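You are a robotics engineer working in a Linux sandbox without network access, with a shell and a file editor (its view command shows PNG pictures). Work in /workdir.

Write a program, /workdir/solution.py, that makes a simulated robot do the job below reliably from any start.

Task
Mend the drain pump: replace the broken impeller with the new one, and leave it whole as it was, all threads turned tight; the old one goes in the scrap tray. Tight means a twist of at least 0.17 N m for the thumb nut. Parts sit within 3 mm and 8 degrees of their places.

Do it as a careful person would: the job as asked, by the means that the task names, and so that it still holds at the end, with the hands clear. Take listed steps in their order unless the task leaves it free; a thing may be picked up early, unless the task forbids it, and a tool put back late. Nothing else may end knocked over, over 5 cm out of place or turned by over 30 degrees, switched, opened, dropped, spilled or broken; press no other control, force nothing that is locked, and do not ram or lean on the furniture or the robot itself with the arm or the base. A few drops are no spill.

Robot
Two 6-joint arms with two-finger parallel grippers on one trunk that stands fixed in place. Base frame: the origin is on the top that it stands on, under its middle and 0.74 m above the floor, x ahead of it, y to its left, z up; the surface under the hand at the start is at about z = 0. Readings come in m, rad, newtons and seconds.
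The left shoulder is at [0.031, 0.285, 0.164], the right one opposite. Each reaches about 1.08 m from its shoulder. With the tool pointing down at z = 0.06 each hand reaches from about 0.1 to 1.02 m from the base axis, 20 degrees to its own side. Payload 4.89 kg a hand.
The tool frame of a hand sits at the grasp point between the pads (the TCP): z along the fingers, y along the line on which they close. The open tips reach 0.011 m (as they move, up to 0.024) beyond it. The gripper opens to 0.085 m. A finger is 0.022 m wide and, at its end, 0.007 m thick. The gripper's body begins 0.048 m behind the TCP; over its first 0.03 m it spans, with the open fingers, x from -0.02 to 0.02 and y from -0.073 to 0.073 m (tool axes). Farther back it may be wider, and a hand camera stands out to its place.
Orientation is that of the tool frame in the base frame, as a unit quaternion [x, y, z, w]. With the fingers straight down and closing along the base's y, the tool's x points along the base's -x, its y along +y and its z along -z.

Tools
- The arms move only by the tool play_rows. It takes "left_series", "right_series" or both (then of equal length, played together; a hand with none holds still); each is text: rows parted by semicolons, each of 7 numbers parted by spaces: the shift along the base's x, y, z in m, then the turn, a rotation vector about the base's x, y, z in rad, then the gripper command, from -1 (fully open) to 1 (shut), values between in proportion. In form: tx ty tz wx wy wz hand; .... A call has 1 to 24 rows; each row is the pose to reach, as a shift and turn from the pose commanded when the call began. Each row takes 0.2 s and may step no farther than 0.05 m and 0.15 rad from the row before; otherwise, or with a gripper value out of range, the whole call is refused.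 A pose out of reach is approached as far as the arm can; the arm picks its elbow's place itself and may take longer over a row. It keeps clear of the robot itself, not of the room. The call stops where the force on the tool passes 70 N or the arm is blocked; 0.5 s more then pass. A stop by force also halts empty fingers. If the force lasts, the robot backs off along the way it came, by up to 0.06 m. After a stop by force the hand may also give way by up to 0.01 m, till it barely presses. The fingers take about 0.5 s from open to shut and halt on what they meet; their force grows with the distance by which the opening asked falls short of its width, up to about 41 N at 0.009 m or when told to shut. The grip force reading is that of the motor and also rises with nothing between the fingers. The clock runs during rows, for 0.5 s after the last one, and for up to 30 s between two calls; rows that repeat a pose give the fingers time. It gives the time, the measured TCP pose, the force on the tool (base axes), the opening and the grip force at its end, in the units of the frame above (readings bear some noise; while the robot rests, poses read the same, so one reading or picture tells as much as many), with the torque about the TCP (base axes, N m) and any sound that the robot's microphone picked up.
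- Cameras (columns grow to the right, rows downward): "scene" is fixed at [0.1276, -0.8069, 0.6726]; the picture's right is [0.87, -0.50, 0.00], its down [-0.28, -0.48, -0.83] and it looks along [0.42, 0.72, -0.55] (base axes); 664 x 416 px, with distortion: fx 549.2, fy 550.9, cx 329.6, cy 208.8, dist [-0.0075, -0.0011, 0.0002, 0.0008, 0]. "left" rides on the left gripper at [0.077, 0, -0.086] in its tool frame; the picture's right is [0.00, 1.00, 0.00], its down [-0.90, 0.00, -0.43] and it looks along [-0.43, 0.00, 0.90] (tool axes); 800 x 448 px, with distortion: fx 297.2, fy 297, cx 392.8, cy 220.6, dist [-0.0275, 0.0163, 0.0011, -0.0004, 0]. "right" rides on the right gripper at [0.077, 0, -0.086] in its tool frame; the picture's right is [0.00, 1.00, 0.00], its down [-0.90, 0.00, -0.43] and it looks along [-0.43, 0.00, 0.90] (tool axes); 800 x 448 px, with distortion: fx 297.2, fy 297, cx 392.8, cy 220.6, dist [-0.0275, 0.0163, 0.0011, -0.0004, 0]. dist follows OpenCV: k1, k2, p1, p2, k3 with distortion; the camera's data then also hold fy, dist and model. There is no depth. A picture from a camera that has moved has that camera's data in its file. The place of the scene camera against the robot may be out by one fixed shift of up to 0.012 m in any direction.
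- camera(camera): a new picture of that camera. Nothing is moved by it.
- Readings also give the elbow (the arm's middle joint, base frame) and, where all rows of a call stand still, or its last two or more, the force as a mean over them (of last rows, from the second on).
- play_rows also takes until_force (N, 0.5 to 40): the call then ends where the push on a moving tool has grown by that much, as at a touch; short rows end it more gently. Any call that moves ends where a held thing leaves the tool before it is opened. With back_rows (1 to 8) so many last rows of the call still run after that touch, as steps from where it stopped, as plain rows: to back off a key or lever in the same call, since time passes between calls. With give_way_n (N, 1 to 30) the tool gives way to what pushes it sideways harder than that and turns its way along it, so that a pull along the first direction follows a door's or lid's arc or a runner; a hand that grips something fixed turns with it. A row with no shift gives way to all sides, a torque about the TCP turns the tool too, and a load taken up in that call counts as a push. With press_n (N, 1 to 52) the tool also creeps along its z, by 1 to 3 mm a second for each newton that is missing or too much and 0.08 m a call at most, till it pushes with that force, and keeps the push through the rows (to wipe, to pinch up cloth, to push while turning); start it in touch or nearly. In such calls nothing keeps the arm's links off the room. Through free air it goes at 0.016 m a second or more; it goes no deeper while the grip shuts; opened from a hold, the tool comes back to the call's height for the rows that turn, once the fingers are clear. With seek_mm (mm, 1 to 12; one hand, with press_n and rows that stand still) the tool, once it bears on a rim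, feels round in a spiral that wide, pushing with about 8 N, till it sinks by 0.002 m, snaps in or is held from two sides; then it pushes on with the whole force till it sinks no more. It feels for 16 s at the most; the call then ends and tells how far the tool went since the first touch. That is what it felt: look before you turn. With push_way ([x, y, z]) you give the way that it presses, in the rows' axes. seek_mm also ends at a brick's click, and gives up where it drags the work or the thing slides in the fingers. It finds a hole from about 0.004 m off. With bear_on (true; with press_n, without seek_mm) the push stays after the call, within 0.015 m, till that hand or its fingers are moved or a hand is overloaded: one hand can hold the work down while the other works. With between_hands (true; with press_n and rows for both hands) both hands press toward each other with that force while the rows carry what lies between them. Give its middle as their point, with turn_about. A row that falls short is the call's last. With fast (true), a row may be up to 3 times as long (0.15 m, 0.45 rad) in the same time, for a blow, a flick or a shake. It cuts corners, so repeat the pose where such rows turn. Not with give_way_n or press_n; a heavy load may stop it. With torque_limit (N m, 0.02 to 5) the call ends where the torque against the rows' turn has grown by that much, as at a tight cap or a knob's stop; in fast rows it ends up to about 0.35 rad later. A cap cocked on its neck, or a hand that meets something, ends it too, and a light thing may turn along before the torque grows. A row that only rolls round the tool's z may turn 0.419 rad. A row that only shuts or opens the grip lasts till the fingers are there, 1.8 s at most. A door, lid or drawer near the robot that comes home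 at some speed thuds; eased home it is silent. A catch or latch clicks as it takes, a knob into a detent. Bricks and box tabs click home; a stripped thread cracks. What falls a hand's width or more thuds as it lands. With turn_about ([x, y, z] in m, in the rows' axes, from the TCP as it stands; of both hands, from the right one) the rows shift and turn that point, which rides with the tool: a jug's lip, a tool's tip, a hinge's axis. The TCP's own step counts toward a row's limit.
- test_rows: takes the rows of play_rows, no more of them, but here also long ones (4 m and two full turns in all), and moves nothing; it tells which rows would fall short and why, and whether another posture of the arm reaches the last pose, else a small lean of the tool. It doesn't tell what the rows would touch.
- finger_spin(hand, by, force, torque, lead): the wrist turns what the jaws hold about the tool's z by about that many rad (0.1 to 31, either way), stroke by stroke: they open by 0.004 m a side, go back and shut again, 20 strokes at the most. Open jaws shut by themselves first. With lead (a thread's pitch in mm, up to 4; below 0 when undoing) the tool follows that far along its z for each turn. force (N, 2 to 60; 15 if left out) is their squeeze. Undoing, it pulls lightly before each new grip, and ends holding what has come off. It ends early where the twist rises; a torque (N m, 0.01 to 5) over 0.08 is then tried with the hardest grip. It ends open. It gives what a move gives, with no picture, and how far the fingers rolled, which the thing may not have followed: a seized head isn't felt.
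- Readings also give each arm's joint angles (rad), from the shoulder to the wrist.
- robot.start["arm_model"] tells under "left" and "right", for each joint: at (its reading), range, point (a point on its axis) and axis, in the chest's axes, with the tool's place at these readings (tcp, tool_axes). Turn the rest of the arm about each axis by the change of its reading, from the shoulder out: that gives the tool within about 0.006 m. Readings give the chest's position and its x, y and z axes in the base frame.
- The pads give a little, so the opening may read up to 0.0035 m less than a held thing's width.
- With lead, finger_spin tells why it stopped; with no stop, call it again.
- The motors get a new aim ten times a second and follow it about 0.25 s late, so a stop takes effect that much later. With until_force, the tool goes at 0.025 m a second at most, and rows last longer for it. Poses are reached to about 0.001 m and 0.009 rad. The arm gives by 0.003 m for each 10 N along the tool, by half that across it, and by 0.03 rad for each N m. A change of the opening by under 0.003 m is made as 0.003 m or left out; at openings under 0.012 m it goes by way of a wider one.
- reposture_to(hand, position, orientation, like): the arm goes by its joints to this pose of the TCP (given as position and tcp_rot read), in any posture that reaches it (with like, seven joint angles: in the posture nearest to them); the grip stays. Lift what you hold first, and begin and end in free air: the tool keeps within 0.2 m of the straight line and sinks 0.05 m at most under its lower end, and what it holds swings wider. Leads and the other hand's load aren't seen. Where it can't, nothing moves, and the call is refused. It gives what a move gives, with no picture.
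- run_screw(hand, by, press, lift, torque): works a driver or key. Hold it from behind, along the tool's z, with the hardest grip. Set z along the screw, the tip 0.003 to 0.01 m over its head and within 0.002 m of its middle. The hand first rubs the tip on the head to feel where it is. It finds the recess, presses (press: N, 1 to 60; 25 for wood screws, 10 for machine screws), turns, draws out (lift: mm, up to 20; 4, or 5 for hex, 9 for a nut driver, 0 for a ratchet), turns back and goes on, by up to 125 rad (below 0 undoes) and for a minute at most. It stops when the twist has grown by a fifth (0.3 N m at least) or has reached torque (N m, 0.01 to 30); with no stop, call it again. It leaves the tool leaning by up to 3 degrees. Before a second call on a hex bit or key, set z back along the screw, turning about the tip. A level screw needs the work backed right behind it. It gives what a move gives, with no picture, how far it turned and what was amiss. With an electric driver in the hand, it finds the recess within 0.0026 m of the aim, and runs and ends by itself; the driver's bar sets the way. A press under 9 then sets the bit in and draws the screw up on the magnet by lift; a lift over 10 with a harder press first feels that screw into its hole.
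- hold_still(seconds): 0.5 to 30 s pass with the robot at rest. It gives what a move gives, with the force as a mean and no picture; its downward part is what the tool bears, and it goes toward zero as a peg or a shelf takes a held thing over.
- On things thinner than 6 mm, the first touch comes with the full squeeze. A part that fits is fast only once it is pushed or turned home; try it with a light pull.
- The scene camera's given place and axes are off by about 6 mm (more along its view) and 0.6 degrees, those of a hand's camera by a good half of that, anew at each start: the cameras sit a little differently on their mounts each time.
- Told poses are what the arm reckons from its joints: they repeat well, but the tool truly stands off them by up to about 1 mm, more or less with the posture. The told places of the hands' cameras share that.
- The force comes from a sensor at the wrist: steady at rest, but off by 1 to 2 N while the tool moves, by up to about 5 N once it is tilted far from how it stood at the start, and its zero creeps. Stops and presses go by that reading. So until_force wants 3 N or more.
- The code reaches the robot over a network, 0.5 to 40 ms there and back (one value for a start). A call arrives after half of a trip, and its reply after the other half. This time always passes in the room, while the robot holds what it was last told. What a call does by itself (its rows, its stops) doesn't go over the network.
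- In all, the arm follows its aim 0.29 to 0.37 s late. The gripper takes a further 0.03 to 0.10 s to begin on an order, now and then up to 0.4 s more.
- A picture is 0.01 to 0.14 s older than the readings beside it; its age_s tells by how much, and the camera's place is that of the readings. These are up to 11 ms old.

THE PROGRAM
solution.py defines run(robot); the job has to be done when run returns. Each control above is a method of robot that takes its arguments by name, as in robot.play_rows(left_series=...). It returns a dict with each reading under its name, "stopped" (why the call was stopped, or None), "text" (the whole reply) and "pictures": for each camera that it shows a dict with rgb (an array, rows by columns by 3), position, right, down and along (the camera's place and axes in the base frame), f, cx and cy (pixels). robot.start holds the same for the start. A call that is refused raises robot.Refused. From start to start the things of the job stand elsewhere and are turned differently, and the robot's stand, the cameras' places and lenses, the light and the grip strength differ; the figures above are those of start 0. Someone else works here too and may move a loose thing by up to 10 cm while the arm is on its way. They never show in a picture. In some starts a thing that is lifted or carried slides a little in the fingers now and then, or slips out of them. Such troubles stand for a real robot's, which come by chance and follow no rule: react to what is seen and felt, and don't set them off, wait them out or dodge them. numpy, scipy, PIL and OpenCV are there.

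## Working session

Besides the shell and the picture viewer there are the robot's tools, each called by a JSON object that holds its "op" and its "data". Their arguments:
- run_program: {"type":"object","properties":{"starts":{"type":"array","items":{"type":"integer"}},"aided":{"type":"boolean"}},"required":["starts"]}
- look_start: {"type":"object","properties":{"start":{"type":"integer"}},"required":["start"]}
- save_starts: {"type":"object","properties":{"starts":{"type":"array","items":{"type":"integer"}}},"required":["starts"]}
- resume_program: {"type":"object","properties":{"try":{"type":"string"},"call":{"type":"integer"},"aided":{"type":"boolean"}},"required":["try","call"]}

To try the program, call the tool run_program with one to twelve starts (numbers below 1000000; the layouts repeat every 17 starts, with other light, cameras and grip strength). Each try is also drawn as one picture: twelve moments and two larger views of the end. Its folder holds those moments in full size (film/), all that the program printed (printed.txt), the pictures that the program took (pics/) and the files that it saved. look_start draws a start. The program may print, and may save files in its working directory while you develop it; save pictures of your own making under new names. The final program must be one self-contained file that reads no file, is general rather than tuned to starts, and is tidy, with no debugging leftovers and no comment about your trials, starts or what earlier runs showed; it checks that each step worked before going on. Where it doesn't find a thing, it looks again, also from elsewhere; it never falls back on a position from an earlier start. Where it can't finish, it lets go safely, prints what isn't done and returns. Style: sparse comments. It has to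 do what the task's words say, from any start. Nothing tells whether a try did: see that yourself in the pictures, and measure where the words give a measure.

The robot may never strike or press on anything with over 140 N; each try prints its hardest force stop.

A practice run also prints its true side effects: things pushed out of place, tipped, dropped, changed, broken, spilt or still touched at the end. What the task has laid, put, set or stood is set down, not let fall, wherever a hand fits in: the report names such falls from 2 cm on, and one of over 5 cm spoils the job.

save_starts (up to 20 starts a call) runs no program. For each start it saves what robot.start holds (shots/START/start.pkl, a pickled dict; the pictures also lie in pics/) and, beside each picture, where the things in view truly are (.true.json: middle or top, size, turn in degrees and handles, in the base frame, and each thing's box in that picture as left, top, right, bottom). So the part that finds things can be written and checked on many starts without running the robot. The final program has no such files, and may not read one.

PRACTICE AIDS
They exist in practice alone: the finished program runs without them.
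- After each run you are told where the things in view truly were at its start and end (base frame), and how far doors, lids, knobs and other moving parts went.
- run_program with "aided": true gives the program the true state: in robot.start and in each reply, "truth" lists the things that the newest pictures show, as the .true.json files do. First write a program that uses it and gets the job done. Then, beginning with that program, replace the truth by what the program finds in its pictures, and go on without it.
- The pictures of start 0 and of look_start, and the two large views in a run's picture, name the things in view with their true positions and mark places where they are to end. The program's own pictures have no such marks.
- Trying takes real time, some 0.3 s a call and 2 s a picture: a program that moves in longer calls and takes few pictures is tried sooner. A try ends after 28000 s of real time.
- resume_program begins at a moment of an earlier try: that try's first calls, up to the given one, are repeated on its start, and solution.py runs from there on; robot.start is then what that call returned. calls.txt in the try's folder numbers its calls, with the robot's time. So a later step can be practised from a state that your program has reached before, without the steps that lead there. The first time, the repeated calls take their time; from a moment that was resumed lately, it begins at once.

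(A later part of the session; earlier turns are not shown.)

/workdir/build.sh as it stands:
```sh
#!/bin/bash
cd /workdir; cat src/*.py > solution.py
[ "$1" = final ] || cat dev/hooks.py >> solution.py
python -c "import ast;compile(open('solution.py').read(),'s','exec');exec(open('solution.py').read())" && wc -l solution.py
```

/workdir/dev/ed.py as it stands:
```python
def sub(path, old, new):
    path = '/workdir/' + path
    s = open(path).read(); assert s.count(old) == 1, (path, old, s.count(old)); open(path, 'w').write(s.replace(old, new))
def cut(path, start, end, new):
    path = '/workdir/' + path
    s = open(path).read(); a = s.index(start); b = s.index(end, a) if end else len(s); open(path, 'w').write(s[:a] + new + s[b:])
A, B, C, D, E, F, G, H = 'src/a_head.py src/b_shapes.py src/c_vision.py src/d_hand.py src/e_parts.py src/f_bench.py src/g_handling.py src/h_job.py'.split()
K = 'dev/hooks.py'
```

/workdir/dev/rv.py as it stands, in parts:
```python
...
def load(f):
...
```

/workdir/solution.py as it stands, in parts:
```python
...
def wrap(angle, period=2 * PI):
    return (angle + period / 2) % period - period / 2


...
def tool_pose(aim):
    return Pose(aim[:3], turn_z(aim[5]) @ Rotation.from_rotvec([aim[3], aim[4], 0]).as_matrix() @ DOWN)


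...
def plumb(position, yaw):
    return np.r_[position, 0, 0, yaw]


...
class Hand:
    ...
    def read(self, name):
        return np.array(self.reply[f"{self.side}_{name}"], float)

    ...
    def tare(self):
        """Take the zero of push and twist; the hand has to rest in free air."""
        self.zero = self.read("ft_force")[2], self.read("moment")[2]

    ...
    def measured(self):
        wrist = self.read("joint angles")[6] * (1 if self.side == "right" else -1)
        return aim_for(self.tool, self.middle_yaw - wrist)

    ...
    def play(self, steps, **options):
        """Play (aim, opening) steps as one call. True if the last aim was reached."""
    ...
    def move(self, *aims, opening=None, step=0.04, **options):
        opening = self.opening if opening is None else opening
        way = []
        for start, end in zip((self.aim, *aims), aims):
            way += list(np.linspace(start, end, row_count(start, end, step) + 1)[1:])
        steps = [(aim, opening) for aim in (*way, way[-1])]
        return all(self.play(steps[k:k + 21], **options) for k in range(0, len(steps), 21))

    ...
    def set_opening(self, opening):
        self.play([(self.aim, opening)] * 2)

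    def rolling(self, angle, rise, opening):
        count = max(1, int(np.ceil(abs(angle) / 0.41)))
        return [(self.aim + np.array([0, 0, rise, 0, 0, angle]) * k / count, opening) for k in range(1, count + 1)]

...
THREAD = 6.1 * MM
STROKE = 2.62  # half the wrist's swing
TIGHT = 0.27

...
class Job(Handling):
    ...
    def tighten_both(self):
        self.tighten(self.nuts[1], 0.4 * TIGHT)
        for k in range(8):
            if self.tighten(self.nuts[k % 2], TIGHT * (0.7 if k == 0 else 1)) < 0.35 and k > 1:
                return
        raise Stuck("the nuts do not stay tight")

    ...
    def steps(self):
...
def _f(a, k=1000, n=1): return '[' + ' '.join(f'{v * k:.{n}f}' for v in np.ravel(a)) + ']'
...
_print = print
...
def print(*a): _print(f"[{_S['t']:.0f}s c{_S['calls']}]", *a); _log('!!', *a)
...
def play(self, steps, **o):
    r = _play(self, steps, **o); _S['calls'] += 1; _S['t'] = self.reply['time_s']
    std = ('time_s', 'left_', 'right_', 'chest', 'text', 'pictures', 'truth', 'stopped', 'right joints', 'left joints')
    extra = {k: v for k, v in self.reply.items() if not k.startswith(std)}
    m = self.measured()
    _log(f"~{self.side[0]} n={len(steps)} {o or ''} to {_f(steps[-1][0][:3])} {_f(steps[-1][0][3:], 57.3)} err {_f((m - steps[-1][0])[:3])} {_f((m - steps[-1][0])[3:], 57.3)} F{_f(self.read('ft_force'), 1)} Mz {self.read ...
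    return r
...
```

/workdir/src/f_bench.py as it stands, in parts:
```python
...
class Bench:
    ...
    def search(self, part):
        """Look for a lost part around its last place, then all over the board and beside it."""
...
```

```bash
cd /workdir; python - <<'E'
import json,glob,numpy as np
out=[]
for f in sorted(glob.glob('runs/035_start141/pics/*_right.json')):
    d=json.load(open(f)); r=d['right']; out.append(f"{f[-14:-11]}:{d['position'][0]:.3f},{d['position'][1]:.3f},{d['position'][2]:.3f}")
print(' '.join(out[8:18])); print(' '.join(out[-32:]))
L=[l.split() for l in open('runs/035_start141/calls.txt')]
print(' '.join(f"{l[0]}:{l[1]}{'C' if l[3]=='camera' else ''}" for l in L[240:]))
E
cat runs/034_start130/solution.py | tail -40
```

```text
028:0.317,-0.125,0.295 030:0.317,-0.124,0.246 061:0.318,-0.123,0.229 066:0.188,-0.116,0.159 076:0.318,-0.013,0.294 079:0.318,-0.013,0.246 108:0.317,-0.012,0.230 112:0.188,-0.042,0.173 121:0.395,-0.144,0.295 124:0.394,-0.143,0.234
288:0.190,-0.116,0.122 292:0.320,-0.138,0.244 298:0.319,-0.138,0.296 301:0.316,-0.123,0.295 303:0.316,-0.123,0.253 333:0.317,-0.123,0.294 336:0.317,-0.122,0.247 356:0.317,-0.124,0.229 368:0.316,-0.123,0.229 372:0.317,-0.135,0.245 378:0.317,-0.136,0.295 380:0.317,-0.122,0.295 382:0.317,-0.122,0.253 413:0.188,-0.042,0.295 417:0.187,-0.042,0.147 421:0.188,-0.040,0.122 425:0.318,-0.023,0.244 431:0.318,-0.023,0.295 433:0.317,-0.011,0.295 435:0.317,-0.011,0.253 466:0.317,-0.010,0.295 468:0.316,-0.011,0.246 503:0.316,-0.122,0.295 506:0.316,-0.121,0.246 533:0.316,-0.009,0.296 535:0.316,-0.009,0.247 546:0.316,-0.122,0.294 548:0.316,-0.121,0.246 561:0.316,-0.010,0.295 563:0.316,-0.011,0.247 573:0.394,-0.143,0.294 575:0.316,-0.067,0.295
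241:455.8C 242:459.1 243:459.1C 244:466.2 245:466.2C 246:467.4 247:469.0 248:470.3 249:470.3C 250:471.5 251:472.8 252:475.4 253:475.4C 254:476.8 255:479.0 256:480.3 257:481.5 258:482.5 259:482.5C 260:483.9 261:483.9C 262:486.6 263:486.6C 264:487.8 265:489.4 266:490.6 267:494.5 268:495.5 269:498.7 270:500.6 271:501.7 272:502.7 273:503.8 274:504.8 275:508.0 276:509.1 277:510.3 278:514.9 279:519.0 280:524.0 281:527.3 282:532.5 283:535.8 284:540.6 285:543.8 286:549.1 287:552.3 288:554.6 289:555.9 290:560.1 291:560.1C 292:561.3 293:564.0 294:564.0C 295:565.2 296:566.9 297:568.1 298:570.3 299:575.2 300:578.4 301:583.2 302:586.5 303:591.3 304:594.5 305:599.9 306:603.1 307:608.0 308:611.2 309:616.5 310:617.5 311:620.5 312:620.5C 313:621.7 314:622.9 315:624.0 316:625.2 317:627.4 318:632.7 319:635.9 320:641.6 321:643.2 322:646.2 323:646.3C 324:648.5 325:649.6 326:650.8 327:650.8C 328:652.2 329:654.5 330:655.8 331:657.0 332:658.0 333:658.0C 334:659.4 335:659.4C 336:662.1 337:662.1C 338:663.2 339:664.9 340:666.1 341:670.4 342:671.4 343:674.8 344:680.0 345:680.9 346:681.9 347:682.9 348:684.0 349:685.2 350:686.2 351:687.5 352:690.7 353:696.2 354:699.4 355:704.7 356:707.9 357:713.1 358:716.4 359:721.6 360:724.9 361:730.1 362:733.4 363:735.0 364:736.4 365:740.4 366:740.4C 367:741.8 368:748.6 369:748.6C 370:749.8 371:751.5 372:752.7 373:752.7C 374:754.0 375:755.2 376:757.9 377:757.9C 378:759.3 379:761.5 380:762.7 381:763.9 382:765.0 383:765.0C 384:766.4 385:766.4C 386:769.1 387:769.1C 388:770.3 389:772.0 390:773.2 391:777.5 392:778.5 393:781.8 394:782.9 395:783.9 396:784.9 397:786.0 398:787.6 399:788.7 400:789.9 401:794.8 402:798.0 403:802.8 404:806.1 405:811.1 406:814.4 407:819.2 408:822.5 409:827.3 410:830.6 411:835.8 412:839.1 413:840.3 414:841.5 415:845.0 416:845.0C 417:848.0 418:848.0C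 419:849.2 420:850.9 421:852.1 422:855.9 423:856.8 424:857.6 425:858.5 426:859.3 427:860.1 428:861.0 429:861.8 430:862.6 431:863.5 432:864.3 433:865.2 434:866.0 435:866.8 436:867.7 437:868.5 438:869.4 439:870.2 440:871.0 441:871.9 442:872.7 443:873.5 444:874.4 445:875.2 446:876.1 447:876.9 448:877.8 449:879.8 450:881.1 451:882.5 452:882.5C 453:883.7 454:886.5 455:886.5C 456:887.8 457:889.4 458:890.7 459:894.9 460:895.8 461:896.6 462:897.4 463:898.3 464:899.1 465:899.9 466:900.8 467:901.6 468:902.5 469:903.3 470:904.1 471:905.0 472:905.8 473:906.6 474:907.5 475:908.3 476:909.2 477:910.0 478:910.8 479:912.1 480:913.3 481:915.1 482:915.1C 483:918.1 484:918.1C 485:919.3 486:921.0 487:922.2 488:925.8 489:926.7 490:927.9 491:929.1 492:934.0 493:935.4 494:935.4C 495:938.4 496:938.4C 497:939.6 498:941.2 499:942.5 500:946.3 501:947.1 502:948.0 503:948.8 504:949.6 505:950.5 506:951.7 507:953.0 508:957.6 509:957.6C 510:960.6 511:960.6C 512:961.8 513:963.4 514:964.7 515:968.7 516:969.5 517:970.8 518:972.0 519:975.2 520:975.2C 521:978.5 522:978.5C 523:980.3
    r = _support(*a, **k); _S.setdefault('sup', []).append(round(float(r), 2)); return r
def _trace(cls, name, quiet=False):
    f = getattr(cls, name)
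    def g(self, *a, **k):
        part = next((x for x in a if isinstance(x, Part)), self.held if name == 'follow_slide' else None)
        if not quiet: _log('>', name, part.name if part else '')
        _S['depth'] += 1; _S['sup'] = []
        try: r = f(self, *a, **k)
        finally: _S['depth'] -= 1
        if quiet:
            s = f"= {name} {part.name if part else ''} -> {r if isinstance(r, (bool, np.bool_, float)) else ''} sup {_S['sup'] if len(_S['sup']) < 12 else sorted(_S['sup'])[::-1][:8]} "
            if name == 'plan_grip': s += f'{_f(r[:3])} {_f(r[3:], 57.3)} in part {_f(part.pose.inverse()(r[:3]))} w {part.pinch.width}'
            elif name in ('measure_pump', 'fit_mount'): s += _p(self.pump) + ' ' + ' '.join(f"{p.name[:7]}{_f((self.pump.inverse() @ p.pose).p - p.seat.p)}{np.degrees(p.pose.yaw):.1f}" for p in self.standing() if p.seated and name != 'fit_mount')
            elif name in ('hold', 'follow_slide'): s += f"in hand {_f(part.in_hand.p)} {_f(Rotation.from_matrix(part.in_hand.R @ DOWN).as_rotvec(), 57.3)}"
            elif name == 'hunt': s += f'merit {r[0]:.2f} ' + _p(r[1])
            elif part: s += _p(part.pose) + (' SEATED' if part.seated else '')
            _log(s)
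        return r
    setattr(cls, name, g)
for _n in ('grasp', 'park', 'scrap', 'insert', 'unscrew', 'fit_nut', 'tighten', 'pull_impeller', 'search', 'calibrate', 'set_down', 'lift', 'fit_impeller', 'inspect', 'find_pump', 'carry', 'pull_against_helper'):
    _trace(Job, _n)
for _n in ('spot', 'measure_pump', 'sits', 'hold', 'follow_slide', 'hunt', 'plan_grip', 'fit_mount'):
    _trace(Job, _n, True)

def run(robot):
    job = Job(robot); h = job.hand; h.opening = 0.0; h.zero = (0.0, 0.0)
    job.pump = Pose((*h.tool.p[:2], h.tool.p[2] - 0.105))
    job.put_on_seat(job.old); p = job.old
    def hold(part): part.in_hand, job.held = h.tool.inverse() @ part.pose, part
    job.hold = hold
    pull = job.pull_against_helper
    def more(touch):
        r = pull(touch); helper = job.helper; _log('FULL LOAD')
        while helper.push < 50 and helper.aim[2] > touch[2] - 0.026:
            if not helper.move(helper.aim - 1.5 * MM * HIGHER): break
        helper.robot.camera(camera='left'); helper.robot.camera(camera='right')
        return r
    job.pull_against_helper = more
    try: job.pull_impeller(p); print('pulled')
    except Again as e: print(e)
```

```bash
cd /workdir; ./build.sh; cat >> solution.py <<'E'

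def run(robot):
    _print(robot.start['text'][:900])
    h = Hand(robot, 'right')
    if robot.start['time_s'] < 900: return
    for x, y in NUTS:
        h.move(plumb((x, y, 0.2), 0), opening=0.034); h.move(plumb((x, y, 0.1365), 0), step=0.01); h.tare(); h.set_opening(0)
        out = []
        for k in range(9):
            h.play(h.rolling(-0.05, 0, 0.0) * 2); out.append(round(float(h.twist), 2))
        _print(h.gap, out); h.set_opening(0.034); h.move(np.r_[h.aim[:2], 0.2, h.aim[3:]])
NUTS = [(0.393, -0.1235), (0.393, -0.0115)]
E
```

```text
1620 solution.py
```

{"op": "resume_program", "data": {"try": "035_start141", "call": 309}}

```text
start 141: the program ran to its end; ended at 616 s after 0 calls; force stops 0; side effects: drain pump nut1 is still touched; picture: runs/037_start141/film.png
truly, at the start (base frame, m): pump housing middle [0.376, -0.07, 0.104], turned -90.0 degrees; clamp plate middle [0.394, -0.07, 0.111], turned -90.0 degrees; new impeller middle [0.346, 0.043, 0.022], turned -144.0 degrees; thumb nut middle [0.394, -0.014, 0.117], turned -90.0 degrees; thumb nut middle [0.394, -0.126, 0.117], turned -90.0 degrees; scrap tray top [0.434, -0.29, 0.013], turned -90.0 degrees; pump leaflet middle [0.634, -0.084, 0.133], turned -90.0 degrees; pump motor middle [0.391, -0.07, 0.066], turned -90.0 degrees; pump board middle [0.364, -0.07, 0.009], turned -90.0 degrees; scrap tray middle [0.434, -0.29, 0.022], turned -90.0 degrees
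truly, at the end (base frame, m): pump housing middle [0.376, -0.067, 0.104], turned -89.0 degrees; clamp plate middle [0.394, -0.068, 0.112], turned -90.0 degrees; new impeller middle [0.394, -0.069, 0.086], turned -90.0 degrees; thumb nut middle [0.264, -0.03, 0.017], turned 176.0 degrees; thumb nut middle [0.393, -0.125, 0.123], turned 59.0 degrees; broken impeller middle [0.43, -0.289, 0.026], turned 179.0 degrees; scrap tray top [0.434, -0.289, 0.013], turned -90.0 degrees; pump motor middle [0.391, -0.069, 0.066], turned -90.0 degrees; pump board middle [0.364, -0.069, 0.009], turned -90.0 degrees; scrap tray middle [0.434, -0.289, 0.022], turned -90.0 degrees; pump leaflet middle [0.634, -0.084, 0.133], turned -90.0 degrees
time_s: 616.5
left_position: [0.4001, 0.5, 0.3499]
left_tcp_rot: [0.001, 1.0, -0.003, 0.001]
left_ft_force: [0.4, 0.2, -0.2]
left_mean force: [0.41, 0.02, -0.24]
left_moment: [-0.02, 0.06, -0.01]
left_finger_gap: 0.06
left_finger_force: 0.0
left_joint angles: [-0.628, -0.405, 0.0, 1.881, 1.475, 1.566, -0.63]
left_elbow: [-0.0721, 0.316, 0.5549]
right_position: [0.3938, -0.1239, 0.1426]
right_tcp_rot: [0.89, 0.456, 0.002, -0.001]
right_ft_force: [1.9, -2.4, -0.1]
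right_mean force: [1.33, -1.02, 0.08]
right_moment: [-0.02, 0.0, 0.03]
right_finger_gap: 0.0248
right_finger_force: 44.5
right_joint angles: [0.419, -0.023, 0.0, 2.143, 2.124, 1.567, 2.613]
right_elbow: [0.048, -0.418, 0.589]
right joints allow a turn about the tool's z of: [0.349, -5.585]
chest position: [-0.0, 0.0, 0.164]
chest axes: [[1.0, 0.0, 0.0], [0.0, 1.0, 0.0], [0.0, 0.0, 1.0]]
```

{"op": "resume_program", "data": {"try": "035_start141", "call": 523}}

```text
start 141: the program ran to its end; ended at 1014 s after 28 calls; force stops 0; side effects: none; picture: runs/038_start141/film.png
truly, at the start (base frame, m): pump housing middle [0.376, -0.07, 0.104], turned -90.0 degrees; clamp plate middle [0.394, -0.07, 0.111], turned -90.0 degrees; new impeller middle [0.346, 0.043, 0.022], turned -144.0 degrees; thumb nut middle [0.394, -0.014, 0.117], turned -90.0 degrees; thumb nut middle [0.394, -0.126, 0.117], turned -90.0 degrees; scrap tray top [0.434, -0.29, 0.013], turned -90.0 degrees; pump leaflet middle [0.634, -0.084, 0.133], turned -90.0 degrees; pump motor middle [0.391, -0.07, 0.066], turned -90.0 degrees; pump board middle [0.364, -0.07, 0.009], turned -90.0 degrees; scrap tray middle [0.434, -0.29, 0.022], turned -90.0 degrees
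truly, at the end (base frame, m): pump housing middle [0.375, -0.066, 0.104], turned -89.0 degrees; clamp plate middle [0.392, -0.067, 0.111], turned -90.0 degrees; thumb nut middle [0.394, -0.012, 0.117], turned 60.0 degrees; thumb nut middle [0.393, -0.124, 0.117], turned -128.0 degrees; broken impeller middle [0.43, -0.288, 0.026], turned 179.0 degrees; scrap tray top [0.434, -0.288, 0.013], turned -90.0 degrees; pump motor middle [0.39, -0.068, 0.066], turned -90.0 degrees; pump board middle [0.364, -0.068, 0.009], turned -90.0 degrees; pump leaflet middle [0.634, -0.084, 0.133], turned -90.0 degrees; scrap tray middle [0.434, -0.288, 0.022], turned -90.0 degrees
time_s: 980.3
left_position: [0.4002, 0.5, 0.3498]
left_tcp_rot: [0.001, 1.0, -0.003, 0.001]
left_ft_force: [0.3, 0.2, -0.5]
left_moment: [-0.02, 0.03, -0.02]
left_finger_gap: 0.06
left_finger_force: 0.1
left_joint angles: [-0.628, -0.405, 0.0, 1.881, 1.475, 1.566, -0.63]
left_elbow: [-0.0721, 0.316, 0.555]
right_position: [0.393, -0.0664, 0.3203]
right_tcp_rot: [-0.004, 1.0, 0.003, 0.003]
right_ft_force: [-0.1, 0.4, -0.2]
right_moment: [-0.05, -0.04, -0.01]
right_finger_gap: 0.0339
right_finger_force: 0.1
right_joint angles: [0.536, -0.061, 0.0, 1.7, 1.646, 1.569, 0.527]
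right_elbow: [0.034, -0.427, 0.5881]
right joints allow a turn about the tool's z of: [2.443, -3.491]
chest position: [-0.0, 0.0, 0.164]
chest axes: [[1.0, 0.0, 0.0], [0.0, 1.0, 0.0], [0.0, 0.0, 1.0]]
0.0243 [0.15, 0.15, 0.19, 0.19, 0.25, 0.3, 0.25, 0.29, 0.26]
0.0248 [0.28, 0.3, 0.38, 0.33, 0.35, 0.36, 0.38, 0.4, 0.3]
```

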